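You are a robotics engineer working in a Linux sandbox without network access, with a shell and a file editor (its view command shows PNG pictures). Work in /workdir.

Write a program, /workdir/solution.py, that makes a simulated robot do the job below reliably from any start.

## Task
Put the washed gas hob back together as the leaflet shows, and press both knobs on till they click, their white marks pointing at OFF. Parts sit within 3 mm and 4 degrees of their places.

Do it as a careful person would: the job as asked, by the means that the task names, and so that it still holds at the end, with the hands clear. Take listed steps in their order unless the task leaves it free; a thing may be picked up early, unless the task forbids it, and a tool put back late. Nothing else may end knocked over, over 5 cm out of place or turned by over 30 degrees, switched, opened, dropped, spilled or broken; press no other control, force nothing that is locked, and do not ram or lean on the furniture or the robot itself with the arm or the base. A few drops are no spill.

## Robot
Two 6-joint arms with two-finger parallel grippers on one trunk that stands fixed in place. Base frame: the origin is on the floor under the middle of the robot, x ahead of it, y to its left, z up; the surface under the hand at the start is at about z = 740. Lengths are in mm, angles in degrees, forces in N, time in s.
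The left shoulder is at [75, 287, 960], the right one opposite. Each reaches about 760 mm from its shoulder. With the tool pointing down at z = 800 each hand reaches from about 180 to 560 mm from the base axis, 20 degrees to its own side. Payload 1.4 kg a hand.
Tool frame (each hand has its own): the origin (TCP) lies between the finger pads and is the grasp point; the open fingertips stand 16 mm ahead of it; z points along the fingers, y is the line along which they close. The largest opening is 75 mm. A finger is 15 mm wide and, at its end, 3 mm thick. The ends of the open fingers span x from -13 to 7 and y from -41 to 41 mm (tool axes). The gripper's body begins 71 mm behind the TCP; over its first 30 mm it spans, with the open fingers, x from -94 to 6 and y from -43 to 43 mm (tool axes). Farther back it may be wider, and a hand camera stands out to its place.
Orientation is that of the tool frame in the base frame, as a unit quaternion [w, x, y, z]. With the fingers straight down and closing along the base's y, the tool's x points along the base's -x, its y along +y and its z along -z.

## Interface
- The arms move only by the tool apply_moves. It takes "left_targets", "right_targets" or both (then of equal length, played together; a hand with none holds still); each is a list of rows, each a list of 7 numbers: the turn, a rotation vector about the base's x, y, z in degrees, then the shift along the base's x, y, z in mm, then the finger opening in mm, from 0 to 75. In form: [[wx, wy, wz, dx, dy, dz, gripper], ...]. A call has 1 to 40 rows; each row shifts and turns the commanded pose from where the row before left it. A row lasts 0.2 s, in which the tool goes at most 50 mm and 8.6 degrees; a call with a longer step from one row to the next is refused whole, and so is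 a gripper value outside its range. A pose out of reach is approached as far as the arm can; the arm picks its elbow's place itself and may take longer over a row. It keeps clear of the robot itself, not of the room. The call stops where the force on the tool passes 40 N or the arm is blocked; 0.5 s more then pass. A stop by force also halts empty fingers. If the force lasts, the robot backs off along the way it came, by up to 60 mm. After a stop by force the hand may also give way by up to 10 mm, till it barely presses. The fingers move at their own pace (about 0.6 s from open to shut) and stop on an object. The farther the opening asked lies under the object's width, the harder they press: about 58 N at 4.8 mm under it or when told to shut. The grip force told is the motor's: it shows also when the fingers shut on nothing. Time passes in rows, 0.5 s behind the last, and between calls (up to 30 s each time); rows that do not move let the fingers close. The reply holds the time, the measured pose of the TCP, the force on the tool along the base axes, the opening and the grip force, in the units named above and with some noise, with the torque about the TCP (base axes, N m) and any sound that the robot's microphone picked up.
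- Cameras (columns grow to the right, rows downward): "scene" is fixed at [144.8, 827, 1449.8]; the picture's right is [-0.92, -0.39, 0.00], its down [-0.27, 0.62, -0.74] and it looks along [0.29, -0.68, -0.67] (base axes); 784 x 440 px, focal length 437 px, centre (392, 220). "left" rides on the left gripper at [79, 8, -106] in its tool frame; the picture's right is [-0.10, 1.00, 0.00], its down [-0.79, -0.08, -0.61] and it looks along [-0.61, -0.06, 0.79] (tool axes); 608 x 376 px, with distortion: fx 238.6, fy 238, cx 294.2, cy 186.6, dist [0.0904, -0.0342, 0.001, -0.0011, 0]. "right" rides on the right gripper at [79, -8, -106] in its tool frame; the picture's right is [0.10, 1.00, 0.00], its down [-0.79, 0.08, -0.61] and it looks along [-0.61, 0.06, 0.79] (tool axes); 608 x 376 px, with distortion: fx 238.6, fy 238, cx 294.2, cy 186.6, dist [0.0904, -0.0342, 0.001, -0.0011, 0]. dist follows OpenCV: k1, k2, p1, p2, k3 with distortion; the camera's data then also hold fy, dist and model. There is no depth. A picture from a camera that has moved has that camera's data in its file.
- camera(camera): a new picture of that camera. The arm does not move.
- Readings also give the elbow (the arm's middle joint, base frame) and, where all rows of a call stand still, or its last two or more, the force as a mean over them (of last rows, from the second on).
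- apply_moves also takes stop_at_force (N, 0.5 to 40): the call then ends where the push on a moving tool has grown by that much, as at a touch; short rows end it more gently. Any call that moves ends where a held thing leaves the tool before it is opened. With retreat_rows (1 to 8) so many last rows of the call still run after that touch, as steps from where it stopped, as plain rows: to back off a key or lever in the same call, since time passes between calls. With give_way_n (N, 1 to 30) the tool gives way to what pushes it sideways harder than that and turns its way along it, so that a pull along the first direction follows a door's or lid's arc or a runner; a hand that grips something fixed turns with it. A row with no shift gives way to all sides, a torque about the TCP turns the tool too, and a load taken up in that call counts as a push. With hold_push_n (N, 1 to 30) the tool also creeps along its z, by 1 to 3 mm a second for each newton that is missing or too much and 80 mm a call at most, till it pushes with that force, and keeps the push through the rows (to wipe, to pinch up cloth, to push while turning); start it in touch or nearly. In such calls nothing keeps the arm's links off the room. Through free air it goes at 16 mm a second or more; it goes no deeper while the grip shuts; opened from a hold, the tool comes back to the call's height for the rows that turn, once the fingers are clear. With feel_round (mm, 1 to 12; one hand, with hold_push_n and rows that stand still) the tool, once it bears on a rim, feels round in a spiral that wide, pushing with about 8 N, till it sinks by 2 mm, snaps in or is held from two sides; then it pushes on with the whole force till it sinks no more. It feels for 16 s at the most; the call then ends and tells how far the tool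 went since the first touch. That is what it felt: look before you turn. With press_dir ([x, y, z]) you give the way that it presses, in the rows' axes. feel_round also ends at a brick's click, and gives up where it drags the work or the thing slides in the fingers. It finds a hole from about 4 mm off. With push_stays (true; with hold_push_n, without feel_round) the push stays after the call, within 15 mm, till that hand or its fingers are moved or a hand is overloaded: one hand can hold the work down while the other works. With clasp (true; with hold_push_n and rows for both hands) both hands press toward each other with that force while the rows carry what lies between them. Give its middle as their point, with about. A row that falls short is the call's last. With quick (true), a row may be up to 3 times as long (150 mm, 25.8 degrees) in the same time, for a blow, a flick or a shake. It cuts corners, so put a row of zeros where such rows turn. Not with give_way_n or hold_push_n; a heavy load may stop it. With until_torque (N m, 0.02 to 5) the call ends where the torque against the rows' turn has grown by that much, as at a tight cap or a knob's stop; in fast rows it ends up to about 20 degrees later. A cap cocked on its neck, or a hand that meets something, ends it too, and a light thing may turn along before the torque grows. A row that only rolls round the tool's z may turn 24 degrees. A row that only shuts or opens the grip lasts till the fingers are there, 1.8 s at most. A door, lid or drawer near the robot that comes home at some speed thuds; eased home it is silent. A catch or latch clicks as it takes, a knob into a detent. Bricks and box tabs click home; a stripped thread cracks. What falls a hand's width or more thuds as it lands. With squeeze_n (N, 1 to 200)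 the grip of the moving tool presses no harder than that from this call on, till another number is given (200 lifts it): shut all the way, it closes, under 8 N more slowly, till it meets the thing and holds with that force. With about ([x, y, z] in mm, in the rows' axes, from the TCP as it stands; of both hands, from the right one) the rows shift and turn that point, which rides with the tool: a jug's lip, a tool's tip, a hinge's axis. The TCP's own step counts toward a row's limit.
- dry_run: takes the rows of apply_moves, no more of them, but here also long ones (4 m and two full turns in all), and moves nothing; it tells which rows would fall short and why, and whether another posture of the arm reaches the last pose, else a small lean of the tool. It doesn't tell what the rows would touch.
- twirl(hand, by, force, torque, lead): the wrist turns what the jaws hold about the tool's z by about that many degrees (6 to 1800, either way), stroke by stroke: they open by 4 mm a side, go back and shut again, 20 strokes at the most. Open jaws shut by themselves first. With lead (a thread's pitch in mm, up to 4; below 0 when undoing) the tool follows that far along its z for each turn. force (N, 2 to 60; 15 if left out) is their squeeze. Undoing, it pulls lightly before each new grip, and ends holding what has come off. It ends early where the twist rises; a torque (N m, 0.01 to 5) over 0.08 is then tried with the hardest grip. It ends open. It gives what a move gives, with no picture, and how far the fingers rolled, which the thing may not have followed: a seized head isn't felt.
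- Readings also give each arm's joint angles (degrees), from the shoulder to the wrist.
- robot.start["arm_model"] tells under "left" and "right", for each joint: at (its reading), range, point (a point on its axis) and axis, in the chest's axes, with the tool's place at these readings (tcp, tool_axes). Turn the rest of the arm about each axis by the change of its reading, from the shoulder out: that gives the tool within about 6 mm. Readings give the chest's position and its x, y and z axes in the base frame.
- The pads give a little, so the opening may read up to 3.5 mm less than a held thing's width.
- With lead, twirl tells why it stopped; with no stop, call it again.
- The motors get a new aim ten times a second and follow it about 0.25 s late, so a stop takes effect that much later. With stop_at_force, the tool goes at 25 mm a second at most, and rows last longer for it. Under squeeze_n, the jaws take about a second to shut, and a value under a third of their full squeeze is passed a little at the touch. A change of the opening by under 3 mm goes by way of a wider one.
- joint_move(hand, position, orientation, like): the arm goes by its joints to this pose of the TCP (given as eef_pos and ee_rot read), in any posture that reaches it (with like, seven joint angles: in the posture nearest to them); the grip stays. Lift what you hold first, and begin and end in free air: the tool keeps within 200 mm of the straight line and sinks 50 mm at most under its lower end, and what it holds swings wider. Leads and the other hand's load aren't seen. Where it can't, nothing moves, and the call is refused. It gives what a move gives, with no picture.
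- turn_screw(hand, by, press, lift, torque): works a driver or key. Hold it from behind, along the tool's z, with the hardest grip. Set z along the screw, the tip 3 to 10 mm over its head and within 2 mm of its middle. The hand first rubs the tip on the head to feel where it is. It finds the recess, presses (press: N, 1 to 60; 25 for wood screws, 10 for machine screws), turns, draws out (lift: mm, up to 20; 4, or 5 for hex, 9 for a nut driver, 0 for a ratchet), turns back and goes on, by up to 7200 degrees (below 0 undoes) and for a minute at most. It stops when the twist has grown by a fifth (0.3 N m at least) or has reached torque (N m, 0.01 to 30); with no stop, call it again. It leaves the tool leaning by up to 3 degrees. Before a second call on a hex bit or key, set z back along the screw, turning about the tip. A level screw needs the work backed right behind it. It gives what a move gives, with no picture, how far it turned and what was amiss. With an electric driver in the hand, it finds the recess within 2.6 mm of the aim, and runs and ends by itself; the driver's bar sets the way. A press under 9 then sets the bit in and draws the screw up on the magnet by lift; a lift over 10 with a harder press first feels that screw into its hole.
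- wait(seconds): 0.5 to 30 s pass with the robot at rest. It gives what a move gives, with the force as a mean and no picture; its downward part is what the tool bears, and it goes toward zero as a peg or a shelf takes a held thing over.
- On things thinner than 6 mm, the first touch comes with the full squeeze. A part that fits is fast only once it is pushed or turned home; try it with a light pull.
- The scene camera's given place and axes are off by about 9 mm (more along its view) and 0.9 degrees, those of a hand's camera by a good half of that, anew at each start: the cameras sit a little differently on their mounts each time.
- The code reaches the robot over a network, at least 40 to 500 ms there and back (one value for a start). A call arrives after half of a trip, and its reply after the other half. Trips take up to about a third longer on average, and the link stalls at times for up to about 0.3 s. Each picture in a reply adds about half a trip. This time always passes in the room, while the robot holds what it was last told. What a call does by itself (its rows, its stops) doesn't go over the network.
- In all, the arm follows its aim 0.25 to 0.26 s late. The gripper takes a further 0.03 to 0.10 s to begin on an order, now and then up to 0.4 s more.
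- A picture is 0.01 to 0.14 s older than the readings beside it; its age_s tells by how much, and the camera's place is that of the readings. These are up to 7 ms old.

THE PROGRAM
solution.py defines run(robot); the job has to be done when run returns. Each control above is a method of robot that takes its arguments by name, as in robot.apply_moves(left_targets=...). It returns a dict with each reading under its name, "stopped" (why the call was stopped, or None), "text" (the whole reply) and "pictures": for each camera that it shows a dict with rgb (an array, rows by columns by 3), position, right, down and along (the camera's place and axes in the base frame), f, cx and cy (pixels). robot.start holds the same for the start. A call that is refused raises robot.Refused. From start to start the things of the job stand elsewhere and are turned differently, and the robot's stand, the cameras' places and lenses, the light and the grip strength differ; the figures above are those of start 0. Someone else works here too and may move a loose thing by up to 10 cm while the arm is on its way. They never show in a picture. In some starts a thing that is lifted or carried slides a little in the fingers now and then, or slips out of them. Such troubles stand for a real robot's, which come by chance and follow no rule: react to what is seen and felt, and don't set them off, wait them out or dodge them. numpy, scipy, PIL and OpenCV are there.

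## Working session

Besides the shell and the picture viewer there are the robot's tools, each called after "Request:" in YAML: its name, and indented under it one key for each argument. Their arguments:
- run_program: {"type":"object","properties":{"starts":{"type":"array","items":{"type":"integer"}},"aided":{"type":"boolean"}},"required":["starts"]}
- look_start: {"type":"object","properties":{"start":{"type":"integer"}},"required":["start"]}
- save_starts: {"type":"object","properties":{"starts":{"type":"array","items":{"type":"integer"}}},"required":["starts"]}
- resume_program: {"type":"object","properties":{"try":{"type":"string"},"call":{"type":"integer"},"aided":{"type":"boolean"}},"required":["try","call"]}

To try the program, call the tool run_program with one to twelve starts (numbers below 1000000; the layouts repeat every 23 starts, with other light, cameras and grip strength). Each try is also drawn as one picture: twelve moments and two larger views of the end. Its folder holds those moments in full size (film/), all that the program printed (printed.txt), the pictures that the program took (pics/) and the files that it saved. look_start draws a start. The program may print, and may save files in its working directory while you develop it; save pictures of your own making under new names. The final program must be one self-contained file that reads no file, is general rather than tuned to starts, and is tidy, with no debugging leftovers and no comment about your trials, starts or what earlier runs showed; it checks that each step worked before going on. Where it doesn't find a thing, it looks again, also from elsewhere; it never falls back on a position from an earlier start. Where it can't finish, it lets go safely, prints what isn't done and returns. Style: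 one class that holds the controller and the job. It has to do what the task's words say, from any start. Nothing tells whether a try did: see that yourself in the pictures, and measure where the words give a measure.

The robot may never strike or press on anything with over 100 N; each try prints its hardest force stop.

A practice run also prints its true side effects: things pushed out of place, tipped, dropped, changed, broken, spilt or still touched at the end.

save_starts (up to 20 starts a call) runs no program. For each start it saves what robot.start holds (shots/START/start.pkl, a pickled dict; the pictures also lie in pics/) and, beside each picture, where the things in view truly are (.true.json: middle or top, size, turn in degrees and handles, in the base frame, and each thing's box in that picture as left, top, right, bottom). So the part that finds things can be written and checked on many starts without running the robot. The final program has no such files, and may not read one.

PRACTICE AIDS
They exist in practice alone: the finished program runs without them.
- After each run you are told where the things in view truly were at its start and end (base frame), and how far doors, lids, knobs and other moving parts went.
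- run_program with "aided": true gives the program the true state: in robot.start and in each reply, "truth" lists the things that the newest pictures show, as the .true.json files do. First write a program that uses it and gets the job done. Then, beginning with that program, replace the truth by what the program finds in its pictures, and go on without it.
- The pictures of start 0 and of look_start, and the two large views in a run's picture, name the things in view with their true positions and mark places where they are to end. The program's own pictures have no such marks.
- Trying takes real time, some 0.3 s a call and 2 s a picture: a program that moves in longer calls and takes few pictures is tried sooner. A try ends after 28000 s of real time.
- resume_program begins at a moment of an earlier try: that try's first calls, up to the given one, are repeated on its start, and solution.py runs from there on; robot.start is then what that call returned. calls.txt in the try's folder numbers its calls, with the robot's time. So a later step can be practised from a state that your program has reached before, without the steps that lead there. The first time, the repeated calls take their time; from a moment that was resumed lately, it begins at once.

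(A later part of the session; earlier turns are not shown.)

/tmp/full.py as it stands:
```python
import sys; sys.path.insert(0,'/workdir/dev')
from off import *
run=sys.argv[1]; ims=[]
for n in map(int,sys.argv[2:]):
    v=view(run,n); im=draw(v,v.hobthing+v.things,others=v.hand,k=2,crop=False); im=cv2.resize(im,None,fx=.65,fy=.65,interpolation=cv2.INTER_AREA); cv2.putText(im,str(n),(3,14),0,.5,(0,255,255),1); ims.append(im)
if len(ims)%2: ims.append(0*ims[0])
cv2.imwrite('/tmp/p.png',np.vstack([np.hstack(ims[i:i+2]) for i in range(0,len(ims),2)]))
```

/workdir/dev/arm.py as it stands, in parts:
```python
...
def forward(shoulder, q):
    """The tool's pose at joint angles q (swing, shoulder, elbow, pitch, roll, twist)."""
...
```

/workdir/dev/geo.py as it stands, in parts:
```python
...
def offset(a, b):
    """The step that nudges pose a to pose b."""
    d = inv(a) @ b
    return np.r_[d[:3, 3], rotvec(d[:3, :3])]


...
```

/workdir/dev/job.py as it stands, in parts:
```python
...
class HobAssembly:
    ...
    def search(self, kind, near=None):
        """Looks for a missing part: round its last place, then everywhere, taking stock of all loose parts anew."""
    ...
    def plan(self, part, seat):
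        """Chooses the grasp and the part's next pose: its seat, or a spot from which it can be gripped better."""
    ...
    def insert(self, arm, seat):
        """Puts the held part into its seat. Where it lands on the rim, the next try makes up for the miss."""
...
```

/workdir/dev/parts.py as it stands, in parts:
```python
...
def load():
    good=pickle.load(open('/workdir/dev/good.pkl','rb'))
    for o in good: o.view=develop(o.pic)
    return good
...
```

```bash
cd /workdir; cat dev/arm.py
```

```text
from geo import *
# ---------------------------------------------------------------- the arms

DOWN = np.diag([-1.0, 1.0, -1.0])
SHOULDER_OFFSET, UPPER_ARM, FOREARM, FOREARM_CRANK, WRIST = 20.0, 264.0, 252.2, np.radians(13.76), 74.0
WRIST_TO_TCP = np.array([44.0, 0.0, 167.0])
# The elbow is kept well bent, since a stretched arm is unsteady and falls short of its readings.
JOINT_LOW, JOINT_HIGH = np.radians([[-100, -30, 31, -88, -88, -118], [100, 118, 168, 88, 88, 118]])


def facing(azimuth, tilt):
    """The tool's axes: pointing down, then tilted forward and swung to the azimuth."""
    return rot([0, 0, np.radians(azimuth)]) @ rot([0, -np.radians(tilt), 0]) @ DOWN


def forward(shoulder, q):
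    """The tool's pose at joint angles q (swing, shoulder, elbow, pitch, roll, twist)."""
    bends = np.array([q[1], q[1] + q[2] - FOREARM_CRANK, q[1] + q[2] + q[3]])
    links = np.array([UPPER_ARM, FOREARM, WRIST])
    swing = rot([0, 0, q[0]])
    axes = swing @ rot([0, bends[2] - np.pi, 0]) @ rot([q[4], 0, 0]) @ rot([0, 0, q[5]]) @ DOWN
    wrist = swing @ [SHOULDER_OFFSET + links @ np.sin(bends), 0, links @ np.cos(bends)]
    return pose(shoulder + wrist + axes @ WRIST_TO_TCP, axes)


def inverse(shoulder, tool):
    """The joint angles for a pose of the tool; beyond reach, the elbow's falls under its range."""
    x, y, z = tool[:3, 3] - tool[:3, :3] @ WRIST_TO_TCP - shoulder
    swing = np.arctan2(y, x)
    m = rot([0, 0, -swing]) @ tool[:3, :3] @ DOWN
    pitch = np.pi + np.arctan2(m[0, 2], m[2, 2])
    out, up = np.hypot(x, y) - SHOULDER_OFFSET - WRIST * np.sin(pitch), z - WRIST * np.cos(pitch)
    cosine = (out * out + up * up - UPPER_ARM ** 2 - FOREARM ** 2) / (2 * UPPER_ARM * FOREARM)
    bend = np.arccos(np.clip(cosine, -1, 1))
    lift = np.arctan2(out, up) - np.arctan2(FOREARM * np.sin(bend), UPPER_ARM + FOREARM * np.cos(bend))
    elbow = bend + FOREARM_CRANK - max(cosine - 1, 0)
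    return np.array([swing, lift, elbow, pitch - lift - elbow, -np.arcsin(m[1, 2]), np.arctan2(m[1, 0], m[1, 1])])


# An arm's calibration: what lies between its readings and the truth, with the values and spreads expected.
# OFFSETS, SAG and PLAY act on the joints; BASE, MOUNT and LOCAL nudge the shoulder, the camera and the tool.
OFFSETS, SAG, PLAY, BASE, MOUNT, LOCAL, LENGTH = (*[slice(6 * i, 6 * i + 6) for i in range(6)], 36)
EXPECTED = np.r_[np.zeros(12), np.radians([-.15, 0, 0, 0, -.07, 0]), np.zeros(18), -2.0]
DOUBT = np.r_[np.radians([1, 1, 1, 3.5, 3.5, 3.5]),
              np.radians([0, .3, .3, .5, .3, 0]),
              np.radians([.08, .03, .03, .08, .08, .1]),
              30, 30, 10, np.radians([1, 1, 6]),
              3.5, 3.5, 8, np.radians([.5, .5, .5]),
              .5, .5, .5, np.radians([.12, .12, .12]),
              3.0]
SURPRISE = np.r_[np.zeros(18), 3, 3, 0, np.radians([0, 0, .7]), np.zeros(6), 3, 3, 3, np.radians([.4, .4, .4]), 0]
PLAY_WIDTH = np.radians(.15)
STIFFNESS = np.array([80, 80, 80, 10, 10, 10]) * 1000.0      # N mm for each radian that a joint is off its aim


def levers(q):
    """A measure of the arm's own weight on each joint."""
    upper, fore, hand = np.sin([q[1], q[1] + q[2] - FOREARM_CRANK, q[1] + q[2] + q[3]])
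    return np.array([0, upper + fore + .4 * hand, fore + .4 * hand, hand, np.sin(q[4]), 0])


def friction_lag(q):
    """By how much each moving joint trails its aim."""
    return np.radians([.24, .17 + .33 * levers(q)[1], .33, .47, .43, .38])


def yielding(q, point, heading=(0, 0, -1)):
    """How far the joints give way for each newton that pulls at this point of the tool."""
    rates = forward(0, q)[:3, :3] @ jacobian(lambda angles: forward(0, angles) @ pose(point), q)[:3]
    return heading @ rates / STIFFNESS


def droop(q, play, x):
    """By how much the true joint angles lie above their readings."""
    return x[OFFSETS] + x[SAG] * levers(q) + x[PLAY] * play


def true_tool(arm, q, x):
    """The tool's true pose at the joint readings q, by the calibration x."""
    tool = forward(0, q + droop(q, arm.play, x)) @ pose((0, 0, x[LENGTH]))
    return nudged(pose(arm.shoulder), x[BASE]) @ nudged(tool, x[LOCAL])


def joints_for(arm, tool):
    """The joint readings at which the tool truly has this pose."""
    x = arm.calibration
    tool = inv(nudged(pose(arm.shoulder), x[BASE])) @ tool @ inv(nudged(pose((0, 0, x[LENGTH])), x[LOCAL]))
    q = inverse(0, tool)
    return q - droop(q - x[OFFSETS], arm.play, x)


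def rates_of(arm, frame):
    """How a frame that rides on the tool shifts and turns with each joint, along and about the world's axes."""
    axes = (true_tool(arm, arm.q, arm.calibration) @ frame)[:3, :3]
    return np.kron(np.eye(2), axes) @ jacobian(lambda q: true_tool(arm, q, arm.calibration) @ frame, arm.q)


def room_in_joints(q):
    """Degrees from the nearest joint limit."""
    return np.degrees(np.minimum(q - JOINT_LOW, JOINT_HIGH - q).min(-1))


FINGERTIP, PAD = 16.4, np.array([-1.0, 0.0, 10.0])
HAND_BODY = solid(box(HAND, (-94, 7), (-66, 66), (-102, -57), pitch=80))
BODY_FRONT, BODY_SIDE, BODY_TOP = 162, 450, 863         # the plate that carries the arms
BODY = solid(box(HAND, (-100, BODY_FRONT + 5), (-BODY_SIDE, BODY_SIDE), (820, BODY_TOP + 2), pitch=500))


@lru_cache(maxsize=200)
def fingers(opening):
    tip = [(6, 0, 16.4), (6, 2.6, 16.4), (-6.1, 0, 15.4), (6, 7.4, -10.8), (6, 0, -10.8), (-20, 1, -2)]
    root = [(-6.1, 0, 15.4), (6, 7.4, -10.8), (6, 0, -10.8), (6, 22.4, -46.4), (6, 24.2, -59), (6, 3, -59),
            (-48.5, 1.5, -23), (-66, 3, -38), (-66, 3, -59)]
    return solid(*[hull(HAND, [(x, side * (y + opening / 2), z) for x, y, z in corners])
                   for side in (1, -1) for corners in (tip, root)])


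def hand_balls(arm, opening):
    """Balls (x, y, z, radius) that stand for the hand; the first twelve make the ends of the fingers."""
    finger = [(5, 1.5, 15, 1.5), (-6, 1.5, 15, 1.5), (4, 3, 3, 2.5), (-17, 2, 6, 2), (2, 4, -10, 4), (-27, 2, -3, 2),
              (0, 8, -24, 7), (-3, 12, -42, 10), (-38, 3, -13, 3), (-48, 3, -23, 3), (-64, 4, -40, 4)]
    body = [(x, y, z, 12) for x in (-84, -44, -4) for y in (-54, -18, 18, 54) for z in (-70, -95)]
    camera = [(*arm.mount[:3, 3] + [9, 0, -13], 22), (40, 0, -110, 16)]
    motor = [(-44, 0, -130, 42), (-44, 0, -175, 42)]
    both = [(x, side * (y + opening / 2), z, r) for x, y, z, r in finger for side in (1, -1)]
    return np.array(both + body + camera + motor)


def wrist_ball(q):
    """The ball, in the tool's frame, that stands for the motor ahead of the wrist."""
    return [*(rot([0, 0, -q[5]]) @ [60, 0, 0] @ DOWN - WRIST_TO_TCP), 48]


def grasp_pose(kind, at, azimuth, tilt, grip):
    """The tool's pose for gripping a part whose underside is at this point."""
    axes, t = facing(0, tilt), np.radians(tilt)
    spot = pose(at, yaw=azimuth) @ pose((*grip[:2], kind.tip), rot([np.radians(grip[2]), 0, 0]))
    return spot @ pose((-(axes @ PAD)[0], 0, FINGERTIP * np.cos(t) + 6 * abs(np.sin(t))), axes)
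```

```bash
cd /workdir; W=180 dev/lg 043_start202 233 303 | head -120; sed -n '240,268p' runs/043_start202/calls.txt | cut -c1-260
```

```text
233 look 93 left hob 0.87 204 innov [-0.6 0 0.2 | 0 0 -0.1]
233 examine pan support q 0.88 share 0.88 n 273 [0 0 -0.6 | 0 0 0.2]
233 examine pan support q 0.88 share 0.88 n 274 [0 0 -0.6 | 0 0 0.2]
233 SEATED pan support True [0 0 -0.6 | 0 0 0.2]
233 INSTALL pan support 1 real 857 cpu 139
233 PLAN pan support right grip (-47, 0, 0) tilt 50 az -28 -> 6 cost 3.2 final [625.8 -86.2 791.] 0.0s
234 cross left [220. 381.2 1020.] err [1.5 0.7 2.1]
235 cross right [722.9 -315.4 832.3] err [-1.2 0.8 2.]
236 look 94 right hob 0.00 0 innov [0 -0.1 0.2 | 0 0 -0.0]
236 examine pan support q 0.99 share 0.99 n 414 [0.3 2.2 -0.3 | 0 -0.1 0.0]
237 drive [2.4 0.3 -20.1] err [-0.2 1.5 2.9] bias [-0. -0.2 0.4 -0.4 -0. 0.]
238 drive [0.3 0.4 -30.6] err [0.1 -0.9 1.7] bias [-0. -0.2 0.5 -0.5 -0. 0.]
239 look 95 right hob 0.00 0 innov [0 0 0 | 0 0 -0.0]
239 examine pan support q 0.90 share 0.90 n 355 [-0.2 0.8 -0.9 | 0 0.2 0.1]
240 drive [0.2 0.5 -2.3] err [0.8 0.1 1.5] bias [-0. -0.2 0.5 -0.5 -0. 0.]
241 look 96 right hob 0.00 0 innov [0 0 0 | 0 0 -0.0]
241 examine pan support q 0.89 share 0.89 n 339 [-0.3 -0.8 -2.1 | -0.1 0.1 -0.1]
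242 drive [-1.5 0.6 -3.4] err [-0.2 -0.7 1.4] bias [-0. -0.1 0.5 -0.5 -0. 0.]
243 look 97 right hob 0.00 0 innov [0 0 0 | 0 0 -0.0]
243 examine pan support q 0.89 share 0.89 n 323 [0.5 0.6 2.5 | 0.1 -0.2 -0.0]
244 fingers 0 6.8 moved [0.1 -0.4 -0.7]
245 REPLY ['stopped in row 8 (right hand): the arm was blocked; the commanded pose is now the measured one']
245 TROUBLE the right arm was stopped: stopped in row 8 (right hand): the arm was blocked; the commanded pose is now the measured one
245 RECOVER left None 19.7
245 RECOVER right pan support 6.8
247 drive [0.3 -0.6 30.3] err [-3.3 0.1 -10.] bias [-0. -0.2 -0.1 0.1 -0. 0.]
247 PUT pan support False
248 cross right [723.8 -312.9 809.6] err [2.9 -3.4 6.1]
249 look 98 right hob 0.00 0 innov [0 0 0 | 0 0 -0.0]
249 load q 0.89 0.00 [0.3 0.1 0.6 | 0.3 -0.5 -0.2] off [4.6 -1.6 32.0 | 0.5 -0.9 -0.5]
250 drive [-2.5 -0.5 -22.3] err [0.7 4.2 2.7] bias [-0. -0.1 0.4 -0.2 -0. 0.]
251 press [-0.2 1. -12.2] err [1.6 -0.8 4.5] bias [-0. -0.1 0.4 -0.2 -0. 0.] F [0.4 -0.7 -2.2]
252 press [0. 1.4 -10.4] err [3. -1.2 9.5] bias [-0. -0.1 0.4 -0.2 -0. 0.] F [-3. 0. -1.6]
253 look 99 right hob 0.00 0 innov [0 0 0 | 0 0 -0.0]
253 load q 0.89 0.00 [0.1 -0.2 0.4 | 0 -0.3 -0.2] off [5.3 3.6 4.2 | 0.5 -1.2 0.1]
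255 fingers 20 19.7 moved [-1.8 0.5 -1.2]
256 drive [0.2 -1.3 42.7] err [-2.9 0.9 -5.5] bias [-0. -0.1 0.1 -0.2 -0. 0.]
256 PLAN pan support right grip (-47, 0, 0) tilt 50 az -28 -> 6 cost 7.6 final [625.8 -86.2 791.] 0.3s
257 cross right [730.3 -313.1 833.7] err [1.9 2.8 7.6]
258 look 100 right hob 0.00 0 innov [0 0 0 | 0 0 -0.0]
258 examine pan support q 0.99 share 0.99 n 389 [-0.8 1.2 -2.0 | 0 0.9 -0.0]
259 drive [-1.8 2.5 -27.9] err [-1. -4.8 -0.6] bias [-0. -0. -0.1 -0.1 -0. 0.]
260 drive [0.7 -2.6 -26.7] err [-0.4 3.5 -0.1] bias [-0. -0. -0.1 -0. -0. 0.]
261 look 101 right hob 0.00 0 innov [0 0 0 | 0 0 -0.0]
261 examine pan support q 0.89 share 0.89 n 331 [-0.2 0 -0.4 | 0 0.2 0.0]
262 fingers 0 6.8 moved [-0.5 0.1 -1.5]
263 REPLY ['stopped in row 8 (right hand): the arm was blocked; the commanded pose is now the measured one']
263 TROUBLE the right arm was stopped: stopped in row 8 (right hand): the arm was blocked; the commanded pose is now the measured one
263 RECOVER left None 19.7
263 RECOVER right pan support 6.8
265 REPLY ['stopped in row 8 (right hand): the arm was blocked; the commanded pose is now the measured one']
267 fingers 20 19.7 moved [9.1 -0.5 5.1]
269 drive [-0.3 -0.5 42.3] err [-0.1 0.3 -3.6] bias [-0. -0.3 0.2 -0.3 -0. 0.]
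269 RECOVER left None 19.7
269 RECOVER right None 19.7
270 fingers 33.7 33.8 moved [-0.5 0.3 0.8]
271 drive [-7.7 -0.7 40.7] err [1.2 1. -0.3] bias [-0. -0.2 -0.1 0.1 -0. 0.]
271 PLAN pan support right grip (-47, 0, 0) tilt 40 az -26 -> 6 cost 8.1 final [625.8 -86.2 791.] 0.3s
272 cross right [701.4 -307.9 844.2] err [-1. 2.5 -2.1]
273 look 102 right hob 0.00 0 innov [0 0 0 | 0 0 -0.0]
273 examine pan support q 0.23 share 0.23 n 103 [-0.8 -0.5 -1.8 | 0.2 0.2 -2.0]
273 TROUBLE the pan support is not where it was
273 RECOVER left None 19.7
273 RECOVER right None 21.8
274 fingers 35.8 35.9 moved [0. 0.4 -1.8]
275 drive [-8. 0.1 40.4] err [-1.2 0.8 -6.] bias [-0. -0.2 -0. -0. -0. 0.]
275 SEARCH pan support [749.9 -332.1 750.3]
276 cross right [644.4 -327.7 895.] err [0.5 2.9 -1.9]
277 look 103 right hob 0.91 63 innov [0.1 -0.1 0.1 | 0 0 -0.0]
277 found pan support [750.4 -331.7 740.1] yaw -27 q 0.89
277 collect 6.7s missing []
277 PLAN pan support right grip (-47, 0, 0) tilt 40 az -27 -> 6 cost 12.2 final [625.8 -86.2 791.] 0.3s
278 cross right [702.2 -306.9 834.] err [1.6 0.6 3.6]
279 look 104 right hob 0.00 0 innov [-0.1 0 -0.1 | 0 0 0.0]
279 examine pan support q 1.00 share 1.00 n 405 [1.6 1.5 0.1 | 0 -0.1 -0.1]
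280 drive [0.5 -0.9 -21.6] err [-0.7 0.8 0.] bias [-0. -0.1 -0. 0.2 -0. 0.]
281 drive [0.2 0.8 -28.3] err [0.1 -0.7 2.] bias [-0. -0. 0.1 0.1 -0. 0.]
282 look 105 right hob 0.00 0 innov [0 0 0 | 0 0 0.0]
282 examine pan support q 1.00 share 1.00 n 415 [-0.8 -0.7 -1.8 | 0 0 -0.0]
283 drive [-0.6 0.1 -3.] err [-2.4 -0.1 -0.6] bias [-0. 0. -0. -0.1 -0. 0.]
284 look 106 right hob 0.00 0 innov [0 0 0 | 0 0 0.0]
284 examine pan support q 1.00 share 1.00 n 396 [-0.4 0 0.2 | 0 0 0.0]
285 fingers 0 6.8 moved [0.5 0. -0.1]
286 drive [0.1 0.1 25.] err [-0.4 -0.5 -4.9] bias [-0. -0.1 -0.2 0.2 -0. 0.]
287 look 107 right hob 0.00 0 innov [0 0 0 | 0 0 0.0]
287 load q 0.98 0.00 [-0.1 0.1 0 | -0.1 0.1 0.0] 
287 PUT pan support True
288 cross right [570.6 -92.2 870.] err [4. 0.1 4.]
289 look 108 right hob 0.74 167 innov [1.3 1.0 -0.3 | -0.2 0.2 -0.1]
289 load q 0.93 0.00 [-0.2 0 -0.1 | -0.1 0.5 0.0] off [3.2 0.8 35.2 | 0.2 -0.2 0.1]
290 drive [-1.5 -0.7 -21.1] err [1.5 0.7 4.2] bias [-0. -0.1 0.3 0. -0. 0.]
291 look 109 right hob 0.78 141 innov [-0.2 -0.9 0.2 | 0.1 0 -0.0]
291 load q 0.94 0.00 [-0.2 0 -0.2 | -0.1 0.4 -0.1] off [4.2 -0.4 19.2 | 0.1 -1.1 -0.2]
291 trim [-1.3 1.4] 0.2
292 drive [-0.8 1.2 -0.2] err [1.1 0.1 0.4] bias [-0. -0.1 0.3 0.2 0. 0.]
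293 look 110 right hob 0.78 140 innov [1.1 0 0.7 | 0 0.1 -0.0]
293 load q 0.93 0.00 [-0.2 0 -0.1 | -0.1 0.4 -0.1] off [4.5 1.5 18.3 | 0.5 -1.3 0.0]
293 trim [-1.5 -0.5] -0.0
294 drive [-1.5 -0.4 -0.8] err [0.8 0.1 0.6] bias [-0. -0.1 0.3 0.3 0. 0.]
295 look 111 right hob 0.81 139 innov [-0.2 0.3 0 | 0 0 0.0]
295 load q 0.92 0.00 [-0.2 0 -0.1 | -0.1 0.4 -0.1] off [3.8 1.4 18.1 | 0.4 -1.1 0.0]
295 trim [-0.9 -0.5] -0.0
296 drive [-1.1 0.4 -0.4] err [0.8 -0.4 0.4] bias [-0. -0.1 0.3 0.3 0. 0.]
297 look 112 right hob 0.81 141 innov [-0.1 -0.2 0.1 | 0 0 0.0]
297 load q 0.92 0.00 [-0.2 0 -0.1 | -0.1 0.4 -0.1] off [3.6 1.2 18.0 | 0.4 -1.1 -0.0]
298 press [-2.5 -1.4 -22.7] err [0. 0.2 4.7] bias [-0. -0.1 0.3 0.3 0. 0.] F [-1.7 -0.1 -1.3]
299 look 113 right hob 0.91 228 innov [-0.5 0.3 -0.6 | -0.1 -0.1 -0.1]
299 load q 0.79 0.00 [-0.2 0 -0.2 | -0.2 0.4 0.0] off [0.1 0.4 -0.5 | 0 0.1 0.2]
301 fingers 20 19.7 moved [0.1 -0.1 -0.]
302 drive [0.1 -0.3 42.3] err [-4.3 -1.7 -6.1] bias [-0. -0.2 0.1 0.2 0. 0.]
303 look 114 right hob 0.83 184 innov [-1.0 0.1 0.1 | 0 -0.1 0.0]
303 examine pan support q 0.78 share 0.84 n 232 [0.3 0.1 -0.6 | -0.1 0.2 -0.1]
303 examine pan support q 0.77 share 0.83 n 231 [0.4 0.1 -0.6 | -0.2 0.2 -0.1]
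303 SEATED pan support True [0.3 0.1 -0.6 | -0.1 0.2 -0.1]
303 INSTALL knob bezel 0 real 1029 cpu 151
303 PLAN knob bezel left grip (0, 0, 0) tilt 20 az -40 -> -14 cost 0.4 final [484.7 85.8 791.] 0.3s
240 568.6 s apply_moves
241 568.7 s camera
242 571.2 s apply_moves
243 571.3 s camera
244 572.7 s apply_moves
245 575.5 s apply_moves
246 576.3 s joint_move
247 578.5 s apply_moves
248 583.7 s apply_moves
249 583.8 s camera
250 586.0 s apply_moves
251 588.1 s apply_moves
252 590.1 s apply_moves
253 590.3 s camera
254 592.7 s apply_moves
255 593.9 s apply_moves
256 596.4 s apply_moves
257 599.3 s apply_moves
258 599.4 s camera
259 601.6 s apply_moves
260 603.7 s apply_moves
261 603.8 s camera
262 605.2 s apply_moves
263 608.0 s apply_moves
264 608.8 s joint_move
265 611.6 s apply_moves
266 613.8 s apply_moves
267 615.0 s apply_moves
268 615.9 s joint_move
```

```bash
cd /workdir; W=170 dev/lg 043_start208 116 174 | head -100
```

```text
116 look 45 left hob 0.91 246 innov [0.8 0.1 0.8 | -0.1 0.1 -0.0]
116 examine large burner crown q 0.79 share 0.79 n 101 [0.2 -0.3 0.9 | -0.2 0 0.0]
116 examine large burner crown q 0.78 share 0.78 n 103 [0.4 -0.9 0.9 | -0.8 -0.2 0.0]
116 SEATED large burner crown True [0.2 -0.3 0.9 | -0.2 0 -0.0]
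116 INSTALL small burner crown 0 real 425 cpu 53
116 PLAN small burner crown right grip (0, 0, 0) tilt 50 az 30 -> 10 cost 4.6 final [633.6 -134. 802.] 0.2s
117 cross left [220. 359.4 1020.] err [0.1 -0.5 0.9]
119 cross right [446.7 202.1 802.1] err [2.6 -0.7 4.]
120 look 46 right hob 0.95 142 innov [-0.9 0.6 -0.4 | -0.1 0 0.0]
120 examine small burner crown q 0.84 share 0.84 n 94 [1.0 -0.3 1.1 | 0.2 0 0.0]
121 drive [-1.8 -0.2 -22.] err [0.2 0.3 0.9] bias [-0.1 -0.1 0.4 -0.6 0.1 0.]
122 drive [-0.6 0.1 -20.1] err [0.4 -1.2 -1.9] bias [-0.1 -0.3 0.4 -0.8 0.1 0.]
123 look 47 right hob 0.10 2 innov [0.1 -0.1 0 | 0 0 0.0]
123 examine small burner crown q 0.71 share 0.71 n 93 [-0.6 0.5 0.3 | 0.1 -0.1 0.0]
124 drive [-1.4 2.4 2.4] err [4.2 -0.4 1.8] bias [-0.1 -0.3 0.4 -0.5 0.1 0.]
125 look 48 right hob 0.10 2 innov [0 0 0 | 0 0 0.0]
125 examine small burner crown q 0.72 share 0.72 n 94 [0.3 -0.4 -0.2 | 0.1 0.1 0.0]
126 drive [-2.8 -0.9 -1.9] err [2.8 -0.9 2.8] bias [-0.1 -0.1 0.4 -0.3 0.1 0.]
127 look 49 right hob 0.63 9 innov [0 0 0 | 0 0 0.0]
127 examine small burner crown q 0.73 share 0.73 n 92 [0.3 -0.3 0 | 0 -0.1 0.0]
128 drive [-2.5 0.7 -2.9] err [2.3 -3.6 -1.8] bias [-0.1 -0.1 0.4 -0.3 0.1 0.]
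129 look 50 right hob 0.29 6 innov [0 0 0 | 0 0 0.0]
129 examine small burner crown q 0.69 share 0.69 n 89 [-0.4 -0.1 0 | 0 0 0.0]
130 drive [-2.7 3.5 1.9] err [0.5 -5.2 -6.4] bias [-0.1 -0.2 0.4 -0.3 0.1 0.]
131 look 51 right hob 0.89 12 innov [0 0 0 | 0 0 0.0]
131 examine small burner crown q 0.63 share 0.63 n 79 [0.5 0.3 0.3 | 0.1 0 -0.0]
132 drive [-0.1 5.5 6.7] err [0.7 -4.8 -5.6] bias [-0.1 -0.3 0.4 -0.4 0.1 0.]
133 fingers 0 42.1 moved [1. 1.5 1.9]
134 drive [0. 0. 25.] err [2.7 3.1 2.5] bias [-0.1 -0.4 0.4 -0.1 0.1 0.]
135 look 52 right hob 0.74 34 innov [0.6 0 0.5 | -0.1 0.1 0.0]
135 load q 0.63 0.64 [-0.2 0.1 0.1 | 0 0.2 -0.0] 
135 PUT small burner crown True
136 cross right [625.3 -135.4 855.9] err [0.7 0.5 4.4]
137 look 53 right hob 0.83 207 innov [-1.0 -0.5 -0.9 | 0.1 -0.2 -0.1]
137 load q 0.76 0.00 [-0.1 0 0.2 | 0.1 0.2 0.0] off [1.0 0.2 38.9 | 0.3 -0.5 -0.0]
138 drive [1.2 -1.1 -23.] err [-0.7 2.3 1.3] bias [-0.1 -0.2 0.5 -0.2 0.1 0.]
139 look 54 right hob 0.75 175 innov [0 -0.7 0.2 | 0.1 0 0.0]
139 load q 0.78 0.00 [-0.1 0 0.2 | -0.1 -0.2 0.0] off [1.7 1.0 17.1 | 0.3 -1.2 -0.1]
140 press [-2.8 0.4 -22.9] err [2.4 -0.6 9.9] bias [-0.1 -0.2 0.5 -0.2 0.1 0.] F [-1.6 -1.3 4.7]
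141 look 55 right hob 0.76 172 innov [-0.4 0 0 | 0 0 0.0]
141 load q 0.76 0.00 [-0.1 -0.1 0.1 | -0.1 0.1 0.0] off [1.5 0.6 4.3 | 0.2 -0.6 -0.0]
142 drive [-2.6 0.4 23.7] err [-0.9 -0.7 -4.1] bias [-0.1 -0.3 0.2 0.1 0.1 0.]
143 look 56 right hob 0.82 211 innov [1.0 -0.1 0.3 | 0 0.1 -0.0]
143 load q 0.82 0.00 [-0.2 0.1 0.1 | 0.1 0.2 -0.0] off [-2.5 -1.1 22.9 | 0 0.2 0.1]
144 drive [3.1 1. -6.9] err [0.4 -0.4 3.8] bias [-0.1 -0.2 0.5 -0.4 0.1 0.]
145 look 57 right hob 0.78 187 innov [-0.3 0.5 -0.2 | 0 0 -0.0]
145 load q 0.79 0.00 [-0.2 0 0.1 | 0 0.1 0.0] off [0.7 1.3 20.2 | 0.4 -0.4 0.1]
146 press [-2.9 -0.7 -25.8] err [3.1 0.7 9.7] bias [-0.1 -0.2 0.5 -0.4 0.1 0.] F [-2.1 -0.3 3.4]
147 look 58 right hob 0.76 169 innov [-0.3 0 -0.2 | 0 0 0.0]
147 load q 0.70 0.00 [-0.1 0 0.1 | -0.1 0 0.0] off [0.9 1.3 4.3 | 0 -0.2 0.1]
148 drive [-3.1 -1.4 23.6] err [-1. -1.4 -2.3] bias [-0.1 -0.2 0.3 -0.3 0.1 0.]
149 look 59 right hob 0.82 216 innov [0.8 0.3 0.3 | 0 0.1 -0.0]
149 load q 0.79 0.00 [-0.2 0 0.1 | -0.1 0.1 -0.0] off [-2.6 -2.7 24.7 | -0.3 0.3 0.0]
150 drive [3.7 -0.9 -8.9] err [-0.1 2.9 3.1] bias [-0.1 -0.1 0.3 -0.2 0.1 0.]
151 look 60 right hob 0.74 172 innov [-0.8 -0.6 -0.3 | 0 -0.1 0.0]
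151 load q 0.80 0.00 [-0.2 0 0.1 | 0 0.1 0.0] off [1.1 0.4 20 | 0.7 -1.0 0.0]
152 press [-3.2 0.4 -25.5] err [3.4 -0.6 9.7] bias [-0.1 -0.1 0.3 -0.2 0.1 0.] F [-2.8 -1.3 2.9]
153 look 61 right hob 0.76 172 innov [-0.1 0.2 -0.2 | 0 0 0.0]
153 load q 0.78 0.00 [-0.1 -0.1 0.1 | 0 0.1 0.0] off [1.2 0.3 4.2 | 0.6 -0.7 0.0]
154 drive [-3.2 -1.1 23.7] err [-1.6 0. -2.8] bias [-0.1 -0.1 0.3 -0.3 0.1 0.]
155 look 62 right hob 0.78 209 innov [0.9 -0.2 0.4 | 0.1 0.1 -0.0]
155 load q 0.82 0.00 [-0.2 0 0.1 | 0 0.1 0.0] off [-3.6 -3.0 24.0 | -0.4 0.4 -0.1]
156 drive [3.4 1.5 -8.3] err [2.4 1.7 2.4] bias [-0.1 -0.2 0.6 -0.3 0.1 0.]
157 look 63 right hob 0.77 181 innov [-0.8 0.3 -0.3 | 0 -0.1 0.0]
157 load q 0.82 0.00 [-0.3 0.1 0.1 | 0 0.2 -0.0] off [1.2 3.0 19.2 | 0.9 -0.8 0.4]
157 trim [-2.2 -2.2] None
158 drive [-2.2 -1.5 -1.9] err [0.4 0.2 0.8] bias [-0.1 -0.2 0.6 -0.3 0. 0.]
159 look 64 right hob 0.80 195 innov [0.4 0.2 0.1 | 0 0 0.0]
159 load q 0.76 0.00 [0 0 0.2 | 0.1 -0.1 -0.0] off [-0.3 1.0 17.7 | 0.5 -0.8 0.2]
159 trim [-0.4 -0.9] None
160 drive [-0.5 -0.3 -0.4] err [0.7 -0.6 0.4] bias [-0.1 -0.2 0.6 -0.2 0. 0.]
161 look 65 right hob 0.76 184 innov [-0.3 0.3 -0.1 | 0 0 -0.0]
161 load q 0.79 0.00 [-0.1 0 0.2 | 0 -0.1 0.0] off [0.1 0.4 18.0 | 0.4 -0.9 -0.0]
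162 press [-2.7 -0.5 -23.7] err [3.3 0.9 9.8] bias [-0.1 -0.2 0.6 -0.2 0. 0.] F [-0.4 -0.2 1.7]
163 look 66 right hob 0.72 163 innov [-0.4 0 0 | 0 0 0.0]
163 load q 0.72 0.00 [-0.1 0 0.1 | -0.1 0.1 -0.0] off [0.7 1.0 4.3 | 0.3 -0.6 0.0]
164 drive [-4.3 -0.9 23.6] err [-1.5 -2.5 -2.] bias [-0.1 -0.2 0.4 -0.3 0. 0.]
165 look 67 right hob 0.82 214 innov [0.7 -0.6 0.3 | 0.1 0 -0.0]
165 load q 0.81 0.00 [-0.2 0.1 0.1 | 0 0.1 0.0] off [-3.9 -4.9 25.0 | -0.2 0.6 0.0]
166 drive [4.1 1.9 -8.9] err [0.8 1.1 4.9] bias [-0. -0.1 0.5 -0.4 0. 0.]
167 look 68 right hob 0.80 190 innov [-0.7 -1.9 0.2 | 0.1 -0.1 0.1]
167 load q 0.82 0.00 [-0.1 0 0.1 | 0 0.1 0.0] off [1.7 -1.4 21.7 | 0.8 -1.0 -0.2]
168 drive [-2.3 1.9 -5.9] err [2.1 -1.5 2.4] bias [-0. -0.1 0.6 -0.4 0. 0.]
169 look 69 right hob 0.77 191 innov [0.3 2.6 -0.7 | -0.2 0 -0.1]
169 load q 0.75 0.00 [-0.2 0.1 0.1 | 0 0.1 -0.0] off [-0.7 0.8 18.3 | 0.8 -0.9 0.1]
169 trim [-0.5 -1.3] None
170 drive [-0.5 -1.5 -0.6] err [0.2 0.9 0.8] bias [-0. -0.1 0.6 -0.4 -0. 0.]
171 look 70 right hob 0.78 193 innov [0.5 0.1 0.3 | 0 0 0.0]
171 load q 0.78 0.00 [-0.2 0.1 0.1 | 0.1 0.1 -0.0] off [-0.9 0.1 18.0 | 0.6 -0.9 -0.1]
172 press [-2.4 -0.7 -23.5] err [3.5 1.3 9.2] bias [-0. -0.1 0.6 -0.4 -0. 0.] F [-0.7 0.5 2.2]
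173 look 71 right hob 0.70 165 innov [-0.8 -0.3 -0.1 | 0 0 0.0]
173 load q 0.79 0.00 [-0.1 0 0.1 | 0 0.2 0.0] off [0.5 1.0 4.4 | 0.6 -0.8 -0.0]
174 drive [-4.3 -1.9 23.5] err [-2.9 -1.3 -5.1] bias [-0. -0.1 0.3 -0.2 -0. 0.]
174 TROUBLE the small burner crown does not go down into its place
174 RECOVER left None 72.5
174 RECOVER right small burner crown 42.1
```

```bash
cd /workdir; ls runs/043_start202/film; python3 /tmp/full.py 043_start202 97 98 101 106; cat runs/043_start202/printed.txt
```

```text
00_0s.png
01_27s.png
02_57s.png
03_133s.png
04_169s.png
05_214s.png
06_272s.png
07_351s.png
08_443s.png
09_599s.png
10_742s.png
11_911s.png
Trying again: the right arm was stopped: stopped in row 8 (right hand): the arm was blocked; the commanded pose is now the measured one
Trying again: the right arm was stopped: stopped in row 8 (right hand): the arm was blocked; the commanded pose is now the measured one
Trying again: the right arm was stopped: stopped in row 8 (right hand): the arm was blocked; the commanded pose is now the measured one
Trying again: the pan support is not where it was
The hob is put together.
```

View /tmp/p.png

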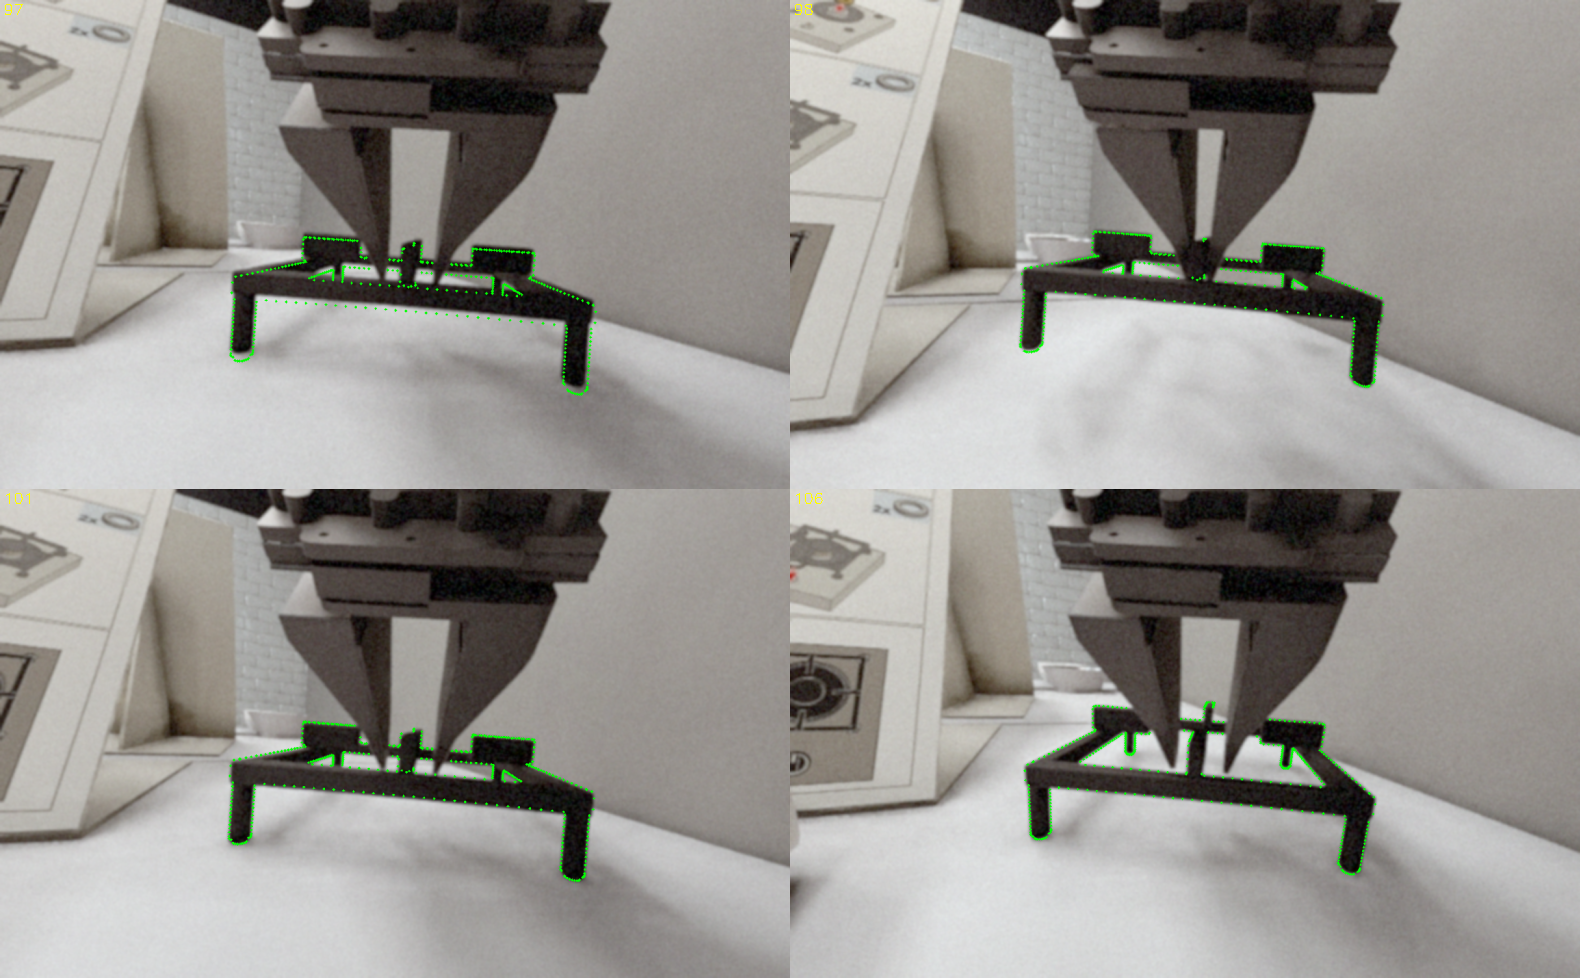

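View /workdir/runs/043_start202/film.png

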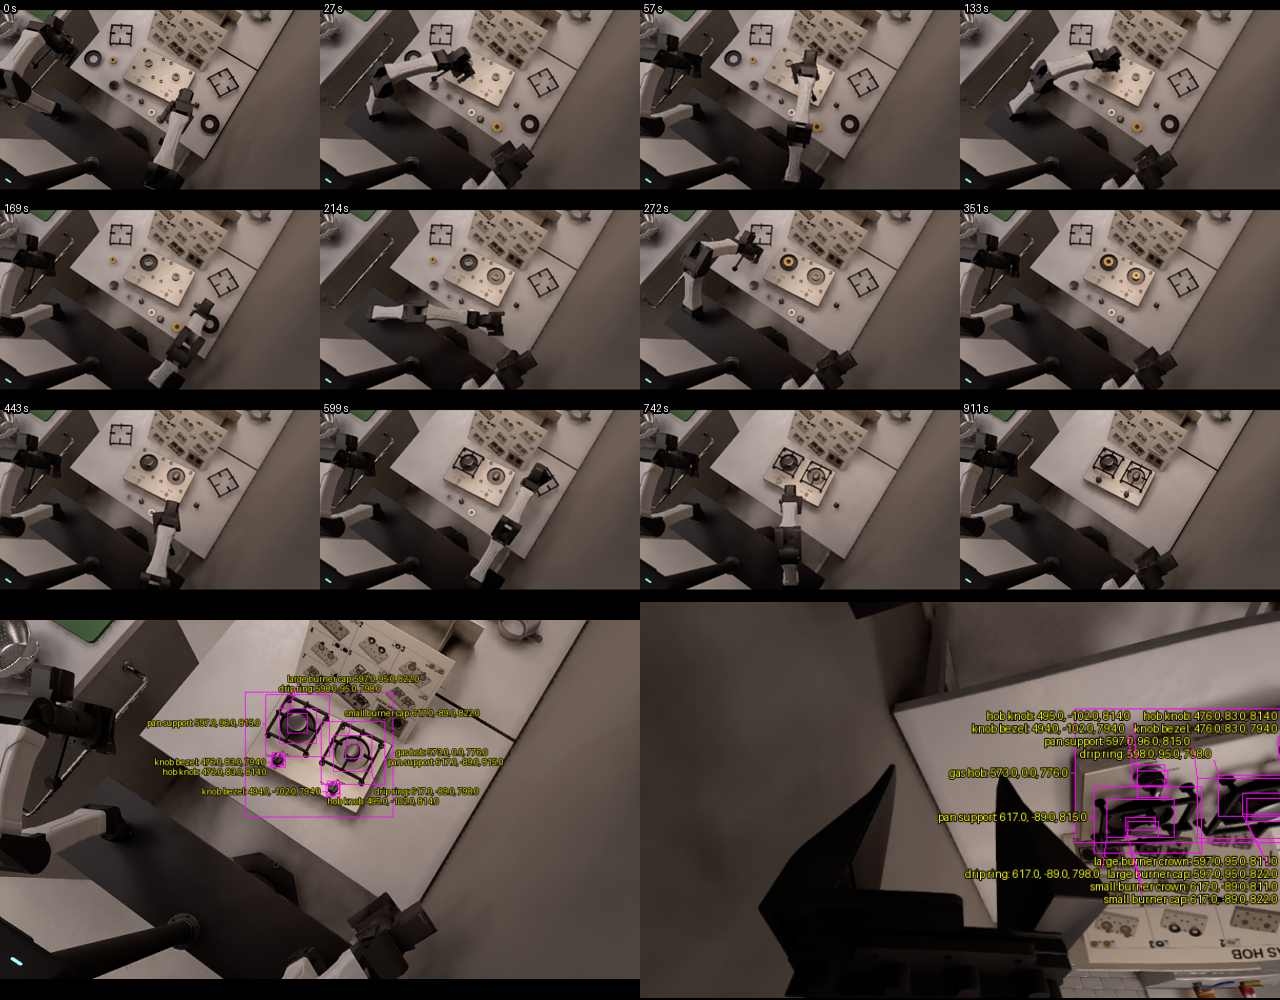

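```bash
cd /workdir; cat > /tmp/lag.py <<'E'
import sys,glob,pickle; sys.path.insert(0,'/workdir/dev')
from job import *
np.set_printoptions(precision=1,suppress=True,linewidth=200)
out=[]
for f in sorted(glob.glob('/workdir/runs/0[34]*/rec.pkl')+glob.glob('/workdir/runs/02[4-9]*/rec.pkl')):
    try: rec=pickle.load(open(f,'rb'))
    except Exception: continue
    best=None
    for r in rec:
        if r['load']=='pan support':
            d=offset(forward(0,r['q']),forward(0,r['aim']))
            lag=np.linalg.norm(d[:3]),np.degrees(np.linalg.norm(d[3:]))
            if best is None or lag[0]>best[0][0]: best=(lag,r['n'],np.degrees(r['q']),np.degrees(r['aim']-r['q']),forward(0,r['q'])[:3,3])
    if best: out.append((best[0][0],f.split('/')[-2],best))
for o in sorted(out,key=lambda o:-o[0])[:14]: print(o[1],np.array(o[2][0]),*o[2][1:])
print([round(o[0]) for o in sorted(out,key=lambda o:-o[0])])
E
python3 /tmp/lag.py; grep -l "arm was blocked" runs/*/log.txt
```

```text
043_start202 [71.2  9.5] 247 [  3.   63.4  55.2  15.4 -23.4 -19.8] [-0.1 -3.3 -2.8 -3.4 -1.2  0.3] [ 640.6  -18.7 -138.3]
043_start208 [68.1  9.5] 337 [  3.3  72.   47.5  11.2 -37.5 -26.8] [ 0.  -3.9 -1.  -4.5 -1.7  0.1] [ 657.6  -48.4 -159.3]
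032_start24 [68.1  9.6] 254 [  2.6  72.5  45.4  11.7 -37.4 -26.6] [-0.  -3.8 -1.  -4.5 -1.9 -0.1] [ 663.   -56.1 -151.7]
043_start205 [65.4  9.2] 241 [  2.1  56.4  66.5  15.5 -13.2 -18.7] [ 0.  -3.5 -1.9 -3.8 -1.  -0.1] [ 606.8   -2.5 -143.5]
030_start44 [64.9  9.7] 232 [-21.1  53.3  63.4  21.4  12.3  23.5] [ 0.1 -3.2 -2.  -4.2  1.8  0.2] [ 574.4 -201.5 -104.7]
043_start209 [59.8  8.6] 216 [ 1.  57.3 66.1 20.8 -8.8 -9.6] [-0.1 -3.3 -1.7 -3.6 -0.3  0. ] [ 585.4   -7.9 -162. ]
025_start1 [58.   7.8] 230 [  3.   72.5  47.8  12.5 -36.9 -26.9] [ 0.1 -3.3 -1.  -3.5 -1.3  0.2] [ 651.6  -50.8 -169.8]
035_start12 [56.9  8.6] 507 [ 0.2 42.3 97.3 -1.8 -7.4 -7.3] [-0.1 -2.8 -2.  -3.8 -0.8 -0. ] [ 531.   -13.7 -159.8]
032_start31 [56.9  8.4] 237 [-6.3 51.5 73.4 20.2 10.7 13.4] [-0.1 -3.2 -1.7 -3.6  0.7 -0.1] [ 563.1  -40.7 -148.1]
030_start24 [56.4  7.4] 250 [  2.8  73.4  47.3  13.  -37.  -27.5] [-0.  -3.5 -0.6 -3.2 -1.3  0.2] [ 649.6  -53.2 -177.3]
027_start2 [55.7  8.4] 212 [-31.   50.9  66.2  31.7  18.2  25.3] [ 0.2 -3.  -2.3 -2.8  1.4  0.4] [ 497.6 -258.6 -116.2]
030_start41 [55.5  7.2] 237 [  2.7  66.   54.5  12.2 -23.5 -19.5] [-0.1 -3.2 -1.1 -2.9 -0.9 -0. ] [ 647.3  -22.5 -154.2]
030_start48 [54.9  8.4] 207 [-31.7  50.7  65.4  32.3  18.7  25.7] [-0.1 -3.3 -1.6 -3.4  1.5 -0. ] [ 496.4 -264.6 -111. ]
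043_start206 [54.5  7.6] 181 [-5.4 60.4 55.3 33.5 18.3 32.6] [ 0.1 -3.3 -1.7 -2.5  1.1  0. ] [ 587.3  -25.3 -147.2]
[71, 68, 68, 65, 65, 60, 58, 57, 57, 56, 56, 55, 55, 54, 54, 54, 53, 53, 53, 52, 51, 51, 51, 50, 49, 48, 47, 47, 47, 46, 45, 45, 45, 44, 43, 43, 42, 41, 41, 40, 39, 38, 38, 38, 37, 36, 36, 35, 35, 34, 34, 33, 32]
runs/009_start3/log.txt
runs/020_start8/log.txt
runs/025_start5/log.txt
runs/035_start12/log.txt
runs/043_start202/log.txt
```

```bash
cd /workdir; cat > /tmp/pk.py <<'E'
import glob,re
n=0
for f in sorted(glob.glob('/workdir/runs/0[34]*/log.txt')+glob.glob('/workdir/runs/02[4-9]*/log.txt')):
    L=[l for l in open(f) if 'REPLY' not in l]; plan=None
    for i,l in enumerate(L):
        if ' PLAN ' in l: plan=l.strip(); looks=0
        if ' look ' in l and plan: looks+=1
        if re.search(r' fingers 0 ',l) and plan:
            n+=1
            if ' drive ' in L[i-1]: print(f.split('/')[-2],plan[:110],'|',re.sub(r' +',' ',L[i-1].split('bias')[0]))
print(n)
E
python3 /tmp/pk.py
```

```text
024_start21 148 348 PLAN large burner cap left grip (0, 0, 0) tilt 50 az -10 -> -18 cost 5.5 final [696.4 111.5 814. ] 0.2 | 163 380 drive [ 5.3 -0.7 0.2] err [-4.8 -0.1 -0.5] 
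025_start13 135 311 PLAN small burner crown right grip (0, 0, 0) tilt 34 az 70 -> 23 cost 2.7 final [ 633.  -160.6  802. ] | 149 336 drive [0.1 4.6 5.2] err [ 4.5 -1. 2.8] 
026_start0 300 666 PLAN hob knob right grip (0, 0, 0) tilt 11 az -30 -> 81 cost 1.5 final [410.5   1.8 800. ] 0.3s | 321 764 drive [ -2.5 -19.7 0.1] err [ 5.3 -0.9 2.1] 
026_start17 181 424 PLAN small burner crown left grip (0, 0, 0) tilt -19 az -40 -> 56 cost 9.4 final [441.9  10.7 802. ] 1 | 195 453 drive [ 0.6 -0.8 -6.8] err [0.4 0.5 6.5] 
027_start4 73 195 PLAN large burner crown left grip (0, 0, 0) tilt 45 az -80 -> -29 cost 2.9 final [522.8  57.8 802. ] 0. | 89 233 drive [-1.2 -3.2 2.1] err [-0.8 0.5 -0.9] 
028_start10 71 210 PLAN large burner crown left grip (0, 0, 0) tilt 45 az -60 -> -18 cost 4.6 final [572.3 112.1 802. ] 0. | 87 252 drive [-2.9 -2. 0.2] err [-1.2 1.5 -2.2] 
028_start14 103 263 PLAN small burner crown right grip (0, 0, 0) tilt 50 az 60 -> 23 cost 5.0 final [656.5 -44.4 802. ] 0. | 119 303 drive [-1.9 4.8 5.7] err [4.5 1.2 5.7] 
029_start22 167 353 PLAN small burner cap right grip (0, 0, 0) tilt 27 az 30 -> 22 cost 1.3 final [ 568.5 -108.1  814. ] 0 | 182 384 drive [6. 1. 3.3] err [-6.3 -1.8 -2.6] 
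030_start24 233 492 PLAN pan support right grip (-47, 0, 0) tilt 60 az -42 -> -0 cost 10.0 final [ 632.6 -132.9  791. ] 0. | 248 526 drive [-0.8 0.3 -2.7] err [-2.8 -1.8 -7.1] 
030_start24 287 594 PLAN pan support right grip (-47, 0, 0) tilt 34 az 0 -> -0 cost 1.1 final [ 632.6 -132.9  791. ] 0.1s | 301 619 drive [-2.4 -6.4 6.4] err [ 3.1 5.2 -8.6] 
030_start24 487 946 PLAN hob knob right grip (0, 0, 0) tilt 20 az 72 -> -40 cost 2.6 final [ 510.6 -132.5  800. ] 0.3s | 502 980 drive [ 0.8 -1.7 3.3] err [-1. 2.7 -3.1] 
030_start40 177 476 PLAN large burner cap left grip (0, 0, 0) tilt -12 az 10 -> 46 cost 68.3 final [422.8 196.6 814. ] 1.1 | 191 500 drive [-0.1 1.3 -2.9] err [ 0.3 -1.9 2.2] 
030_start44 254 544 PLAN pan support right grip (-47, 0, 0) tilt 40 az -20 -> 2 cost 1.8 final [703.1 -73.8 791. ] 0.1s | 269 579 drive [-1.7 3.1 -2.9] err [ 0.8 -2.9 1.7] 
032_start24 237 500 PLAN pan support right grip (-47, 0, 0) tilt 60 az -42 -> -0 cost 10.2 final [ 633.4 -133.3  791. ] 0. | 252 533 drive [1.4 5.3 1.1] err [ 2.5 -5.3 3.4] 
035_start12 247 523 PLAN hob knob left grip (0, 0, 0) tilt 11 az -18 -> -18 cost 0.2 final [387.5 296.3 740. ] 0.3s | 271 579 drive [ 0.7 -0.1 -13.9] err [-0.2 -0.1 1.7] 
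035_start12 247 523 PLAN hob knob left grip (0, 0, 0) tilt 11 az -18 -> -18 cost 0.2 final [387.5 296.3 740. ] 0.3s | 290 616 drive [ 0.7 -0.4 -9.5] err [-1.6 0.4 1.5] 
035_start12 247 523 PLAN hob knob left grip (0, 0, 0) tilt 11 az -18 -> -18 cost 0.2 final [387.5 296.3 740. ] 0.3s | 311 656 drive [ -1.5 -0.9 -15.2] err [ 0.7 -0.6 1.5] 
035_start12 247 523 PLAN hob knob left grip (0, 0, 0) tilt 11 az -18 -> -18 cost 0.2 final [387.5 296.3 740. ] 0.3s | 330 694 drive [ -2.8 0.9 -12.3] err [ 2.3 -1.7 1.6] 
035_start12 247 523 PLAN hob knob left grip (0, 0, 0) tilt 11 az -18 -> -18 cost 0.2 final [387.5 296.3 740. ] 0.3s | 350 732 drive [ -0.7 1. -13.9] err [ 0.9 -1.9 1.4] 
035_start12 247 523 PLAN hob knob left grip (0, 0, 0) tilt 11 az -18 -> -18 cost 0.2 final [387.5 296.3 740. ] 0.3s | 369 769 drive [ -0.4 -0.5 -11. ] err [ 1. -0.7 1.7] 
035_start12 247 523 PLAN hob knob left grip (0, 0, 0) tilt 11 az -18 -> -18 cost 0.2 final [387.5 296.3 740. ] 0.3s | 390 810 drive [ 1.9 -0.1 -9.7] err [1.1 2. 1.9] 
035_start12 247 523 PLAN hob knob left grip (0, 0, 0) tilt 11 az -18 -> -18 cost 0.2 final [387.5 296.3 740. ] 0.3s | 409 847 drive [ -0.2 1.3 -14.2] err [ 2.2 -1.1 1.7] 
035_start12 518 1020 PLAN pan support left grip (-47, 0, 0) tilt 27 az -15 -> 1 cost 1.2 final [620.9  90.4 791. ] 0.0s | 533 1052 drive [-0. -5.2 -1.5] err [-0.7 3.5 1. ] 
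041_start35 284 606 PLAN hob knob left grip (0, 0, 0) tilt 11 az -17 -> -17 cost 0.2 final [390.3 296.4 740. ] 0.4s | 307 657 drive [ -1.5 -1.6 -16.5] err [1.8 2.6 1.5] 
041_start35 284 606 PLAN hob knob left grip (0, 0, 0) tilt 11 az -17 -> -17 cost 0.2 final [390.3 296.4 740. ] 0.4s | 335 720 drive [ 0.2 0.5 -14.8] err [ 0.5 -0.1 1. ] 
041_start35 284 606 PLAN hob knob left grip (0, 0, 0) tilt 11 az -17 -> -17 cost 0.2 final [390.3 296.4 740. ] 0.4s | 364 783 drive [ -0.2 -0.4 -14.9] err [0.4 2.3 1.9] 
041_start35 284 606 PLAN hob knob left grip (0, 0, 0) tilt 11 az -17 -> -17 cost 0.2 final [390.3 296.4 740. ] 0.4s | 391 843 drive [ -0.5 0.3 -16.1] err [ 1.1 -0.1 1. ] 
043_start202 73 194 PLAN large burner crown left grip (0, 0, 0) tilt 45 az -60 -> -24 cost 2.8 final [606.1  98.8 802. ] 0. | 89 233 drive [-7.3 -2.7 1.5] err [6. 2.4 0.8] 
043_start205 180 422 PLAN small burner cap right grip (0, 0, 0) tilt 50 az 20 -> 22 cost 4.2 final [702.6 -71.6 814. ] 0.2s | 195 458 drive [4.8 2.1 1.5] err [-3.5 0.2 -2. ] 
043_start208 116 263 PLAN small burner crown right grip (0, 0, 0) tilt 50 az 30 -> 10 cost 4.6 final [ 633.6 -134.   802. ] | 132 298 drive [-0.1 5.5 6.7] err [ 0.7 -4.8 -5.6] 
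744
```

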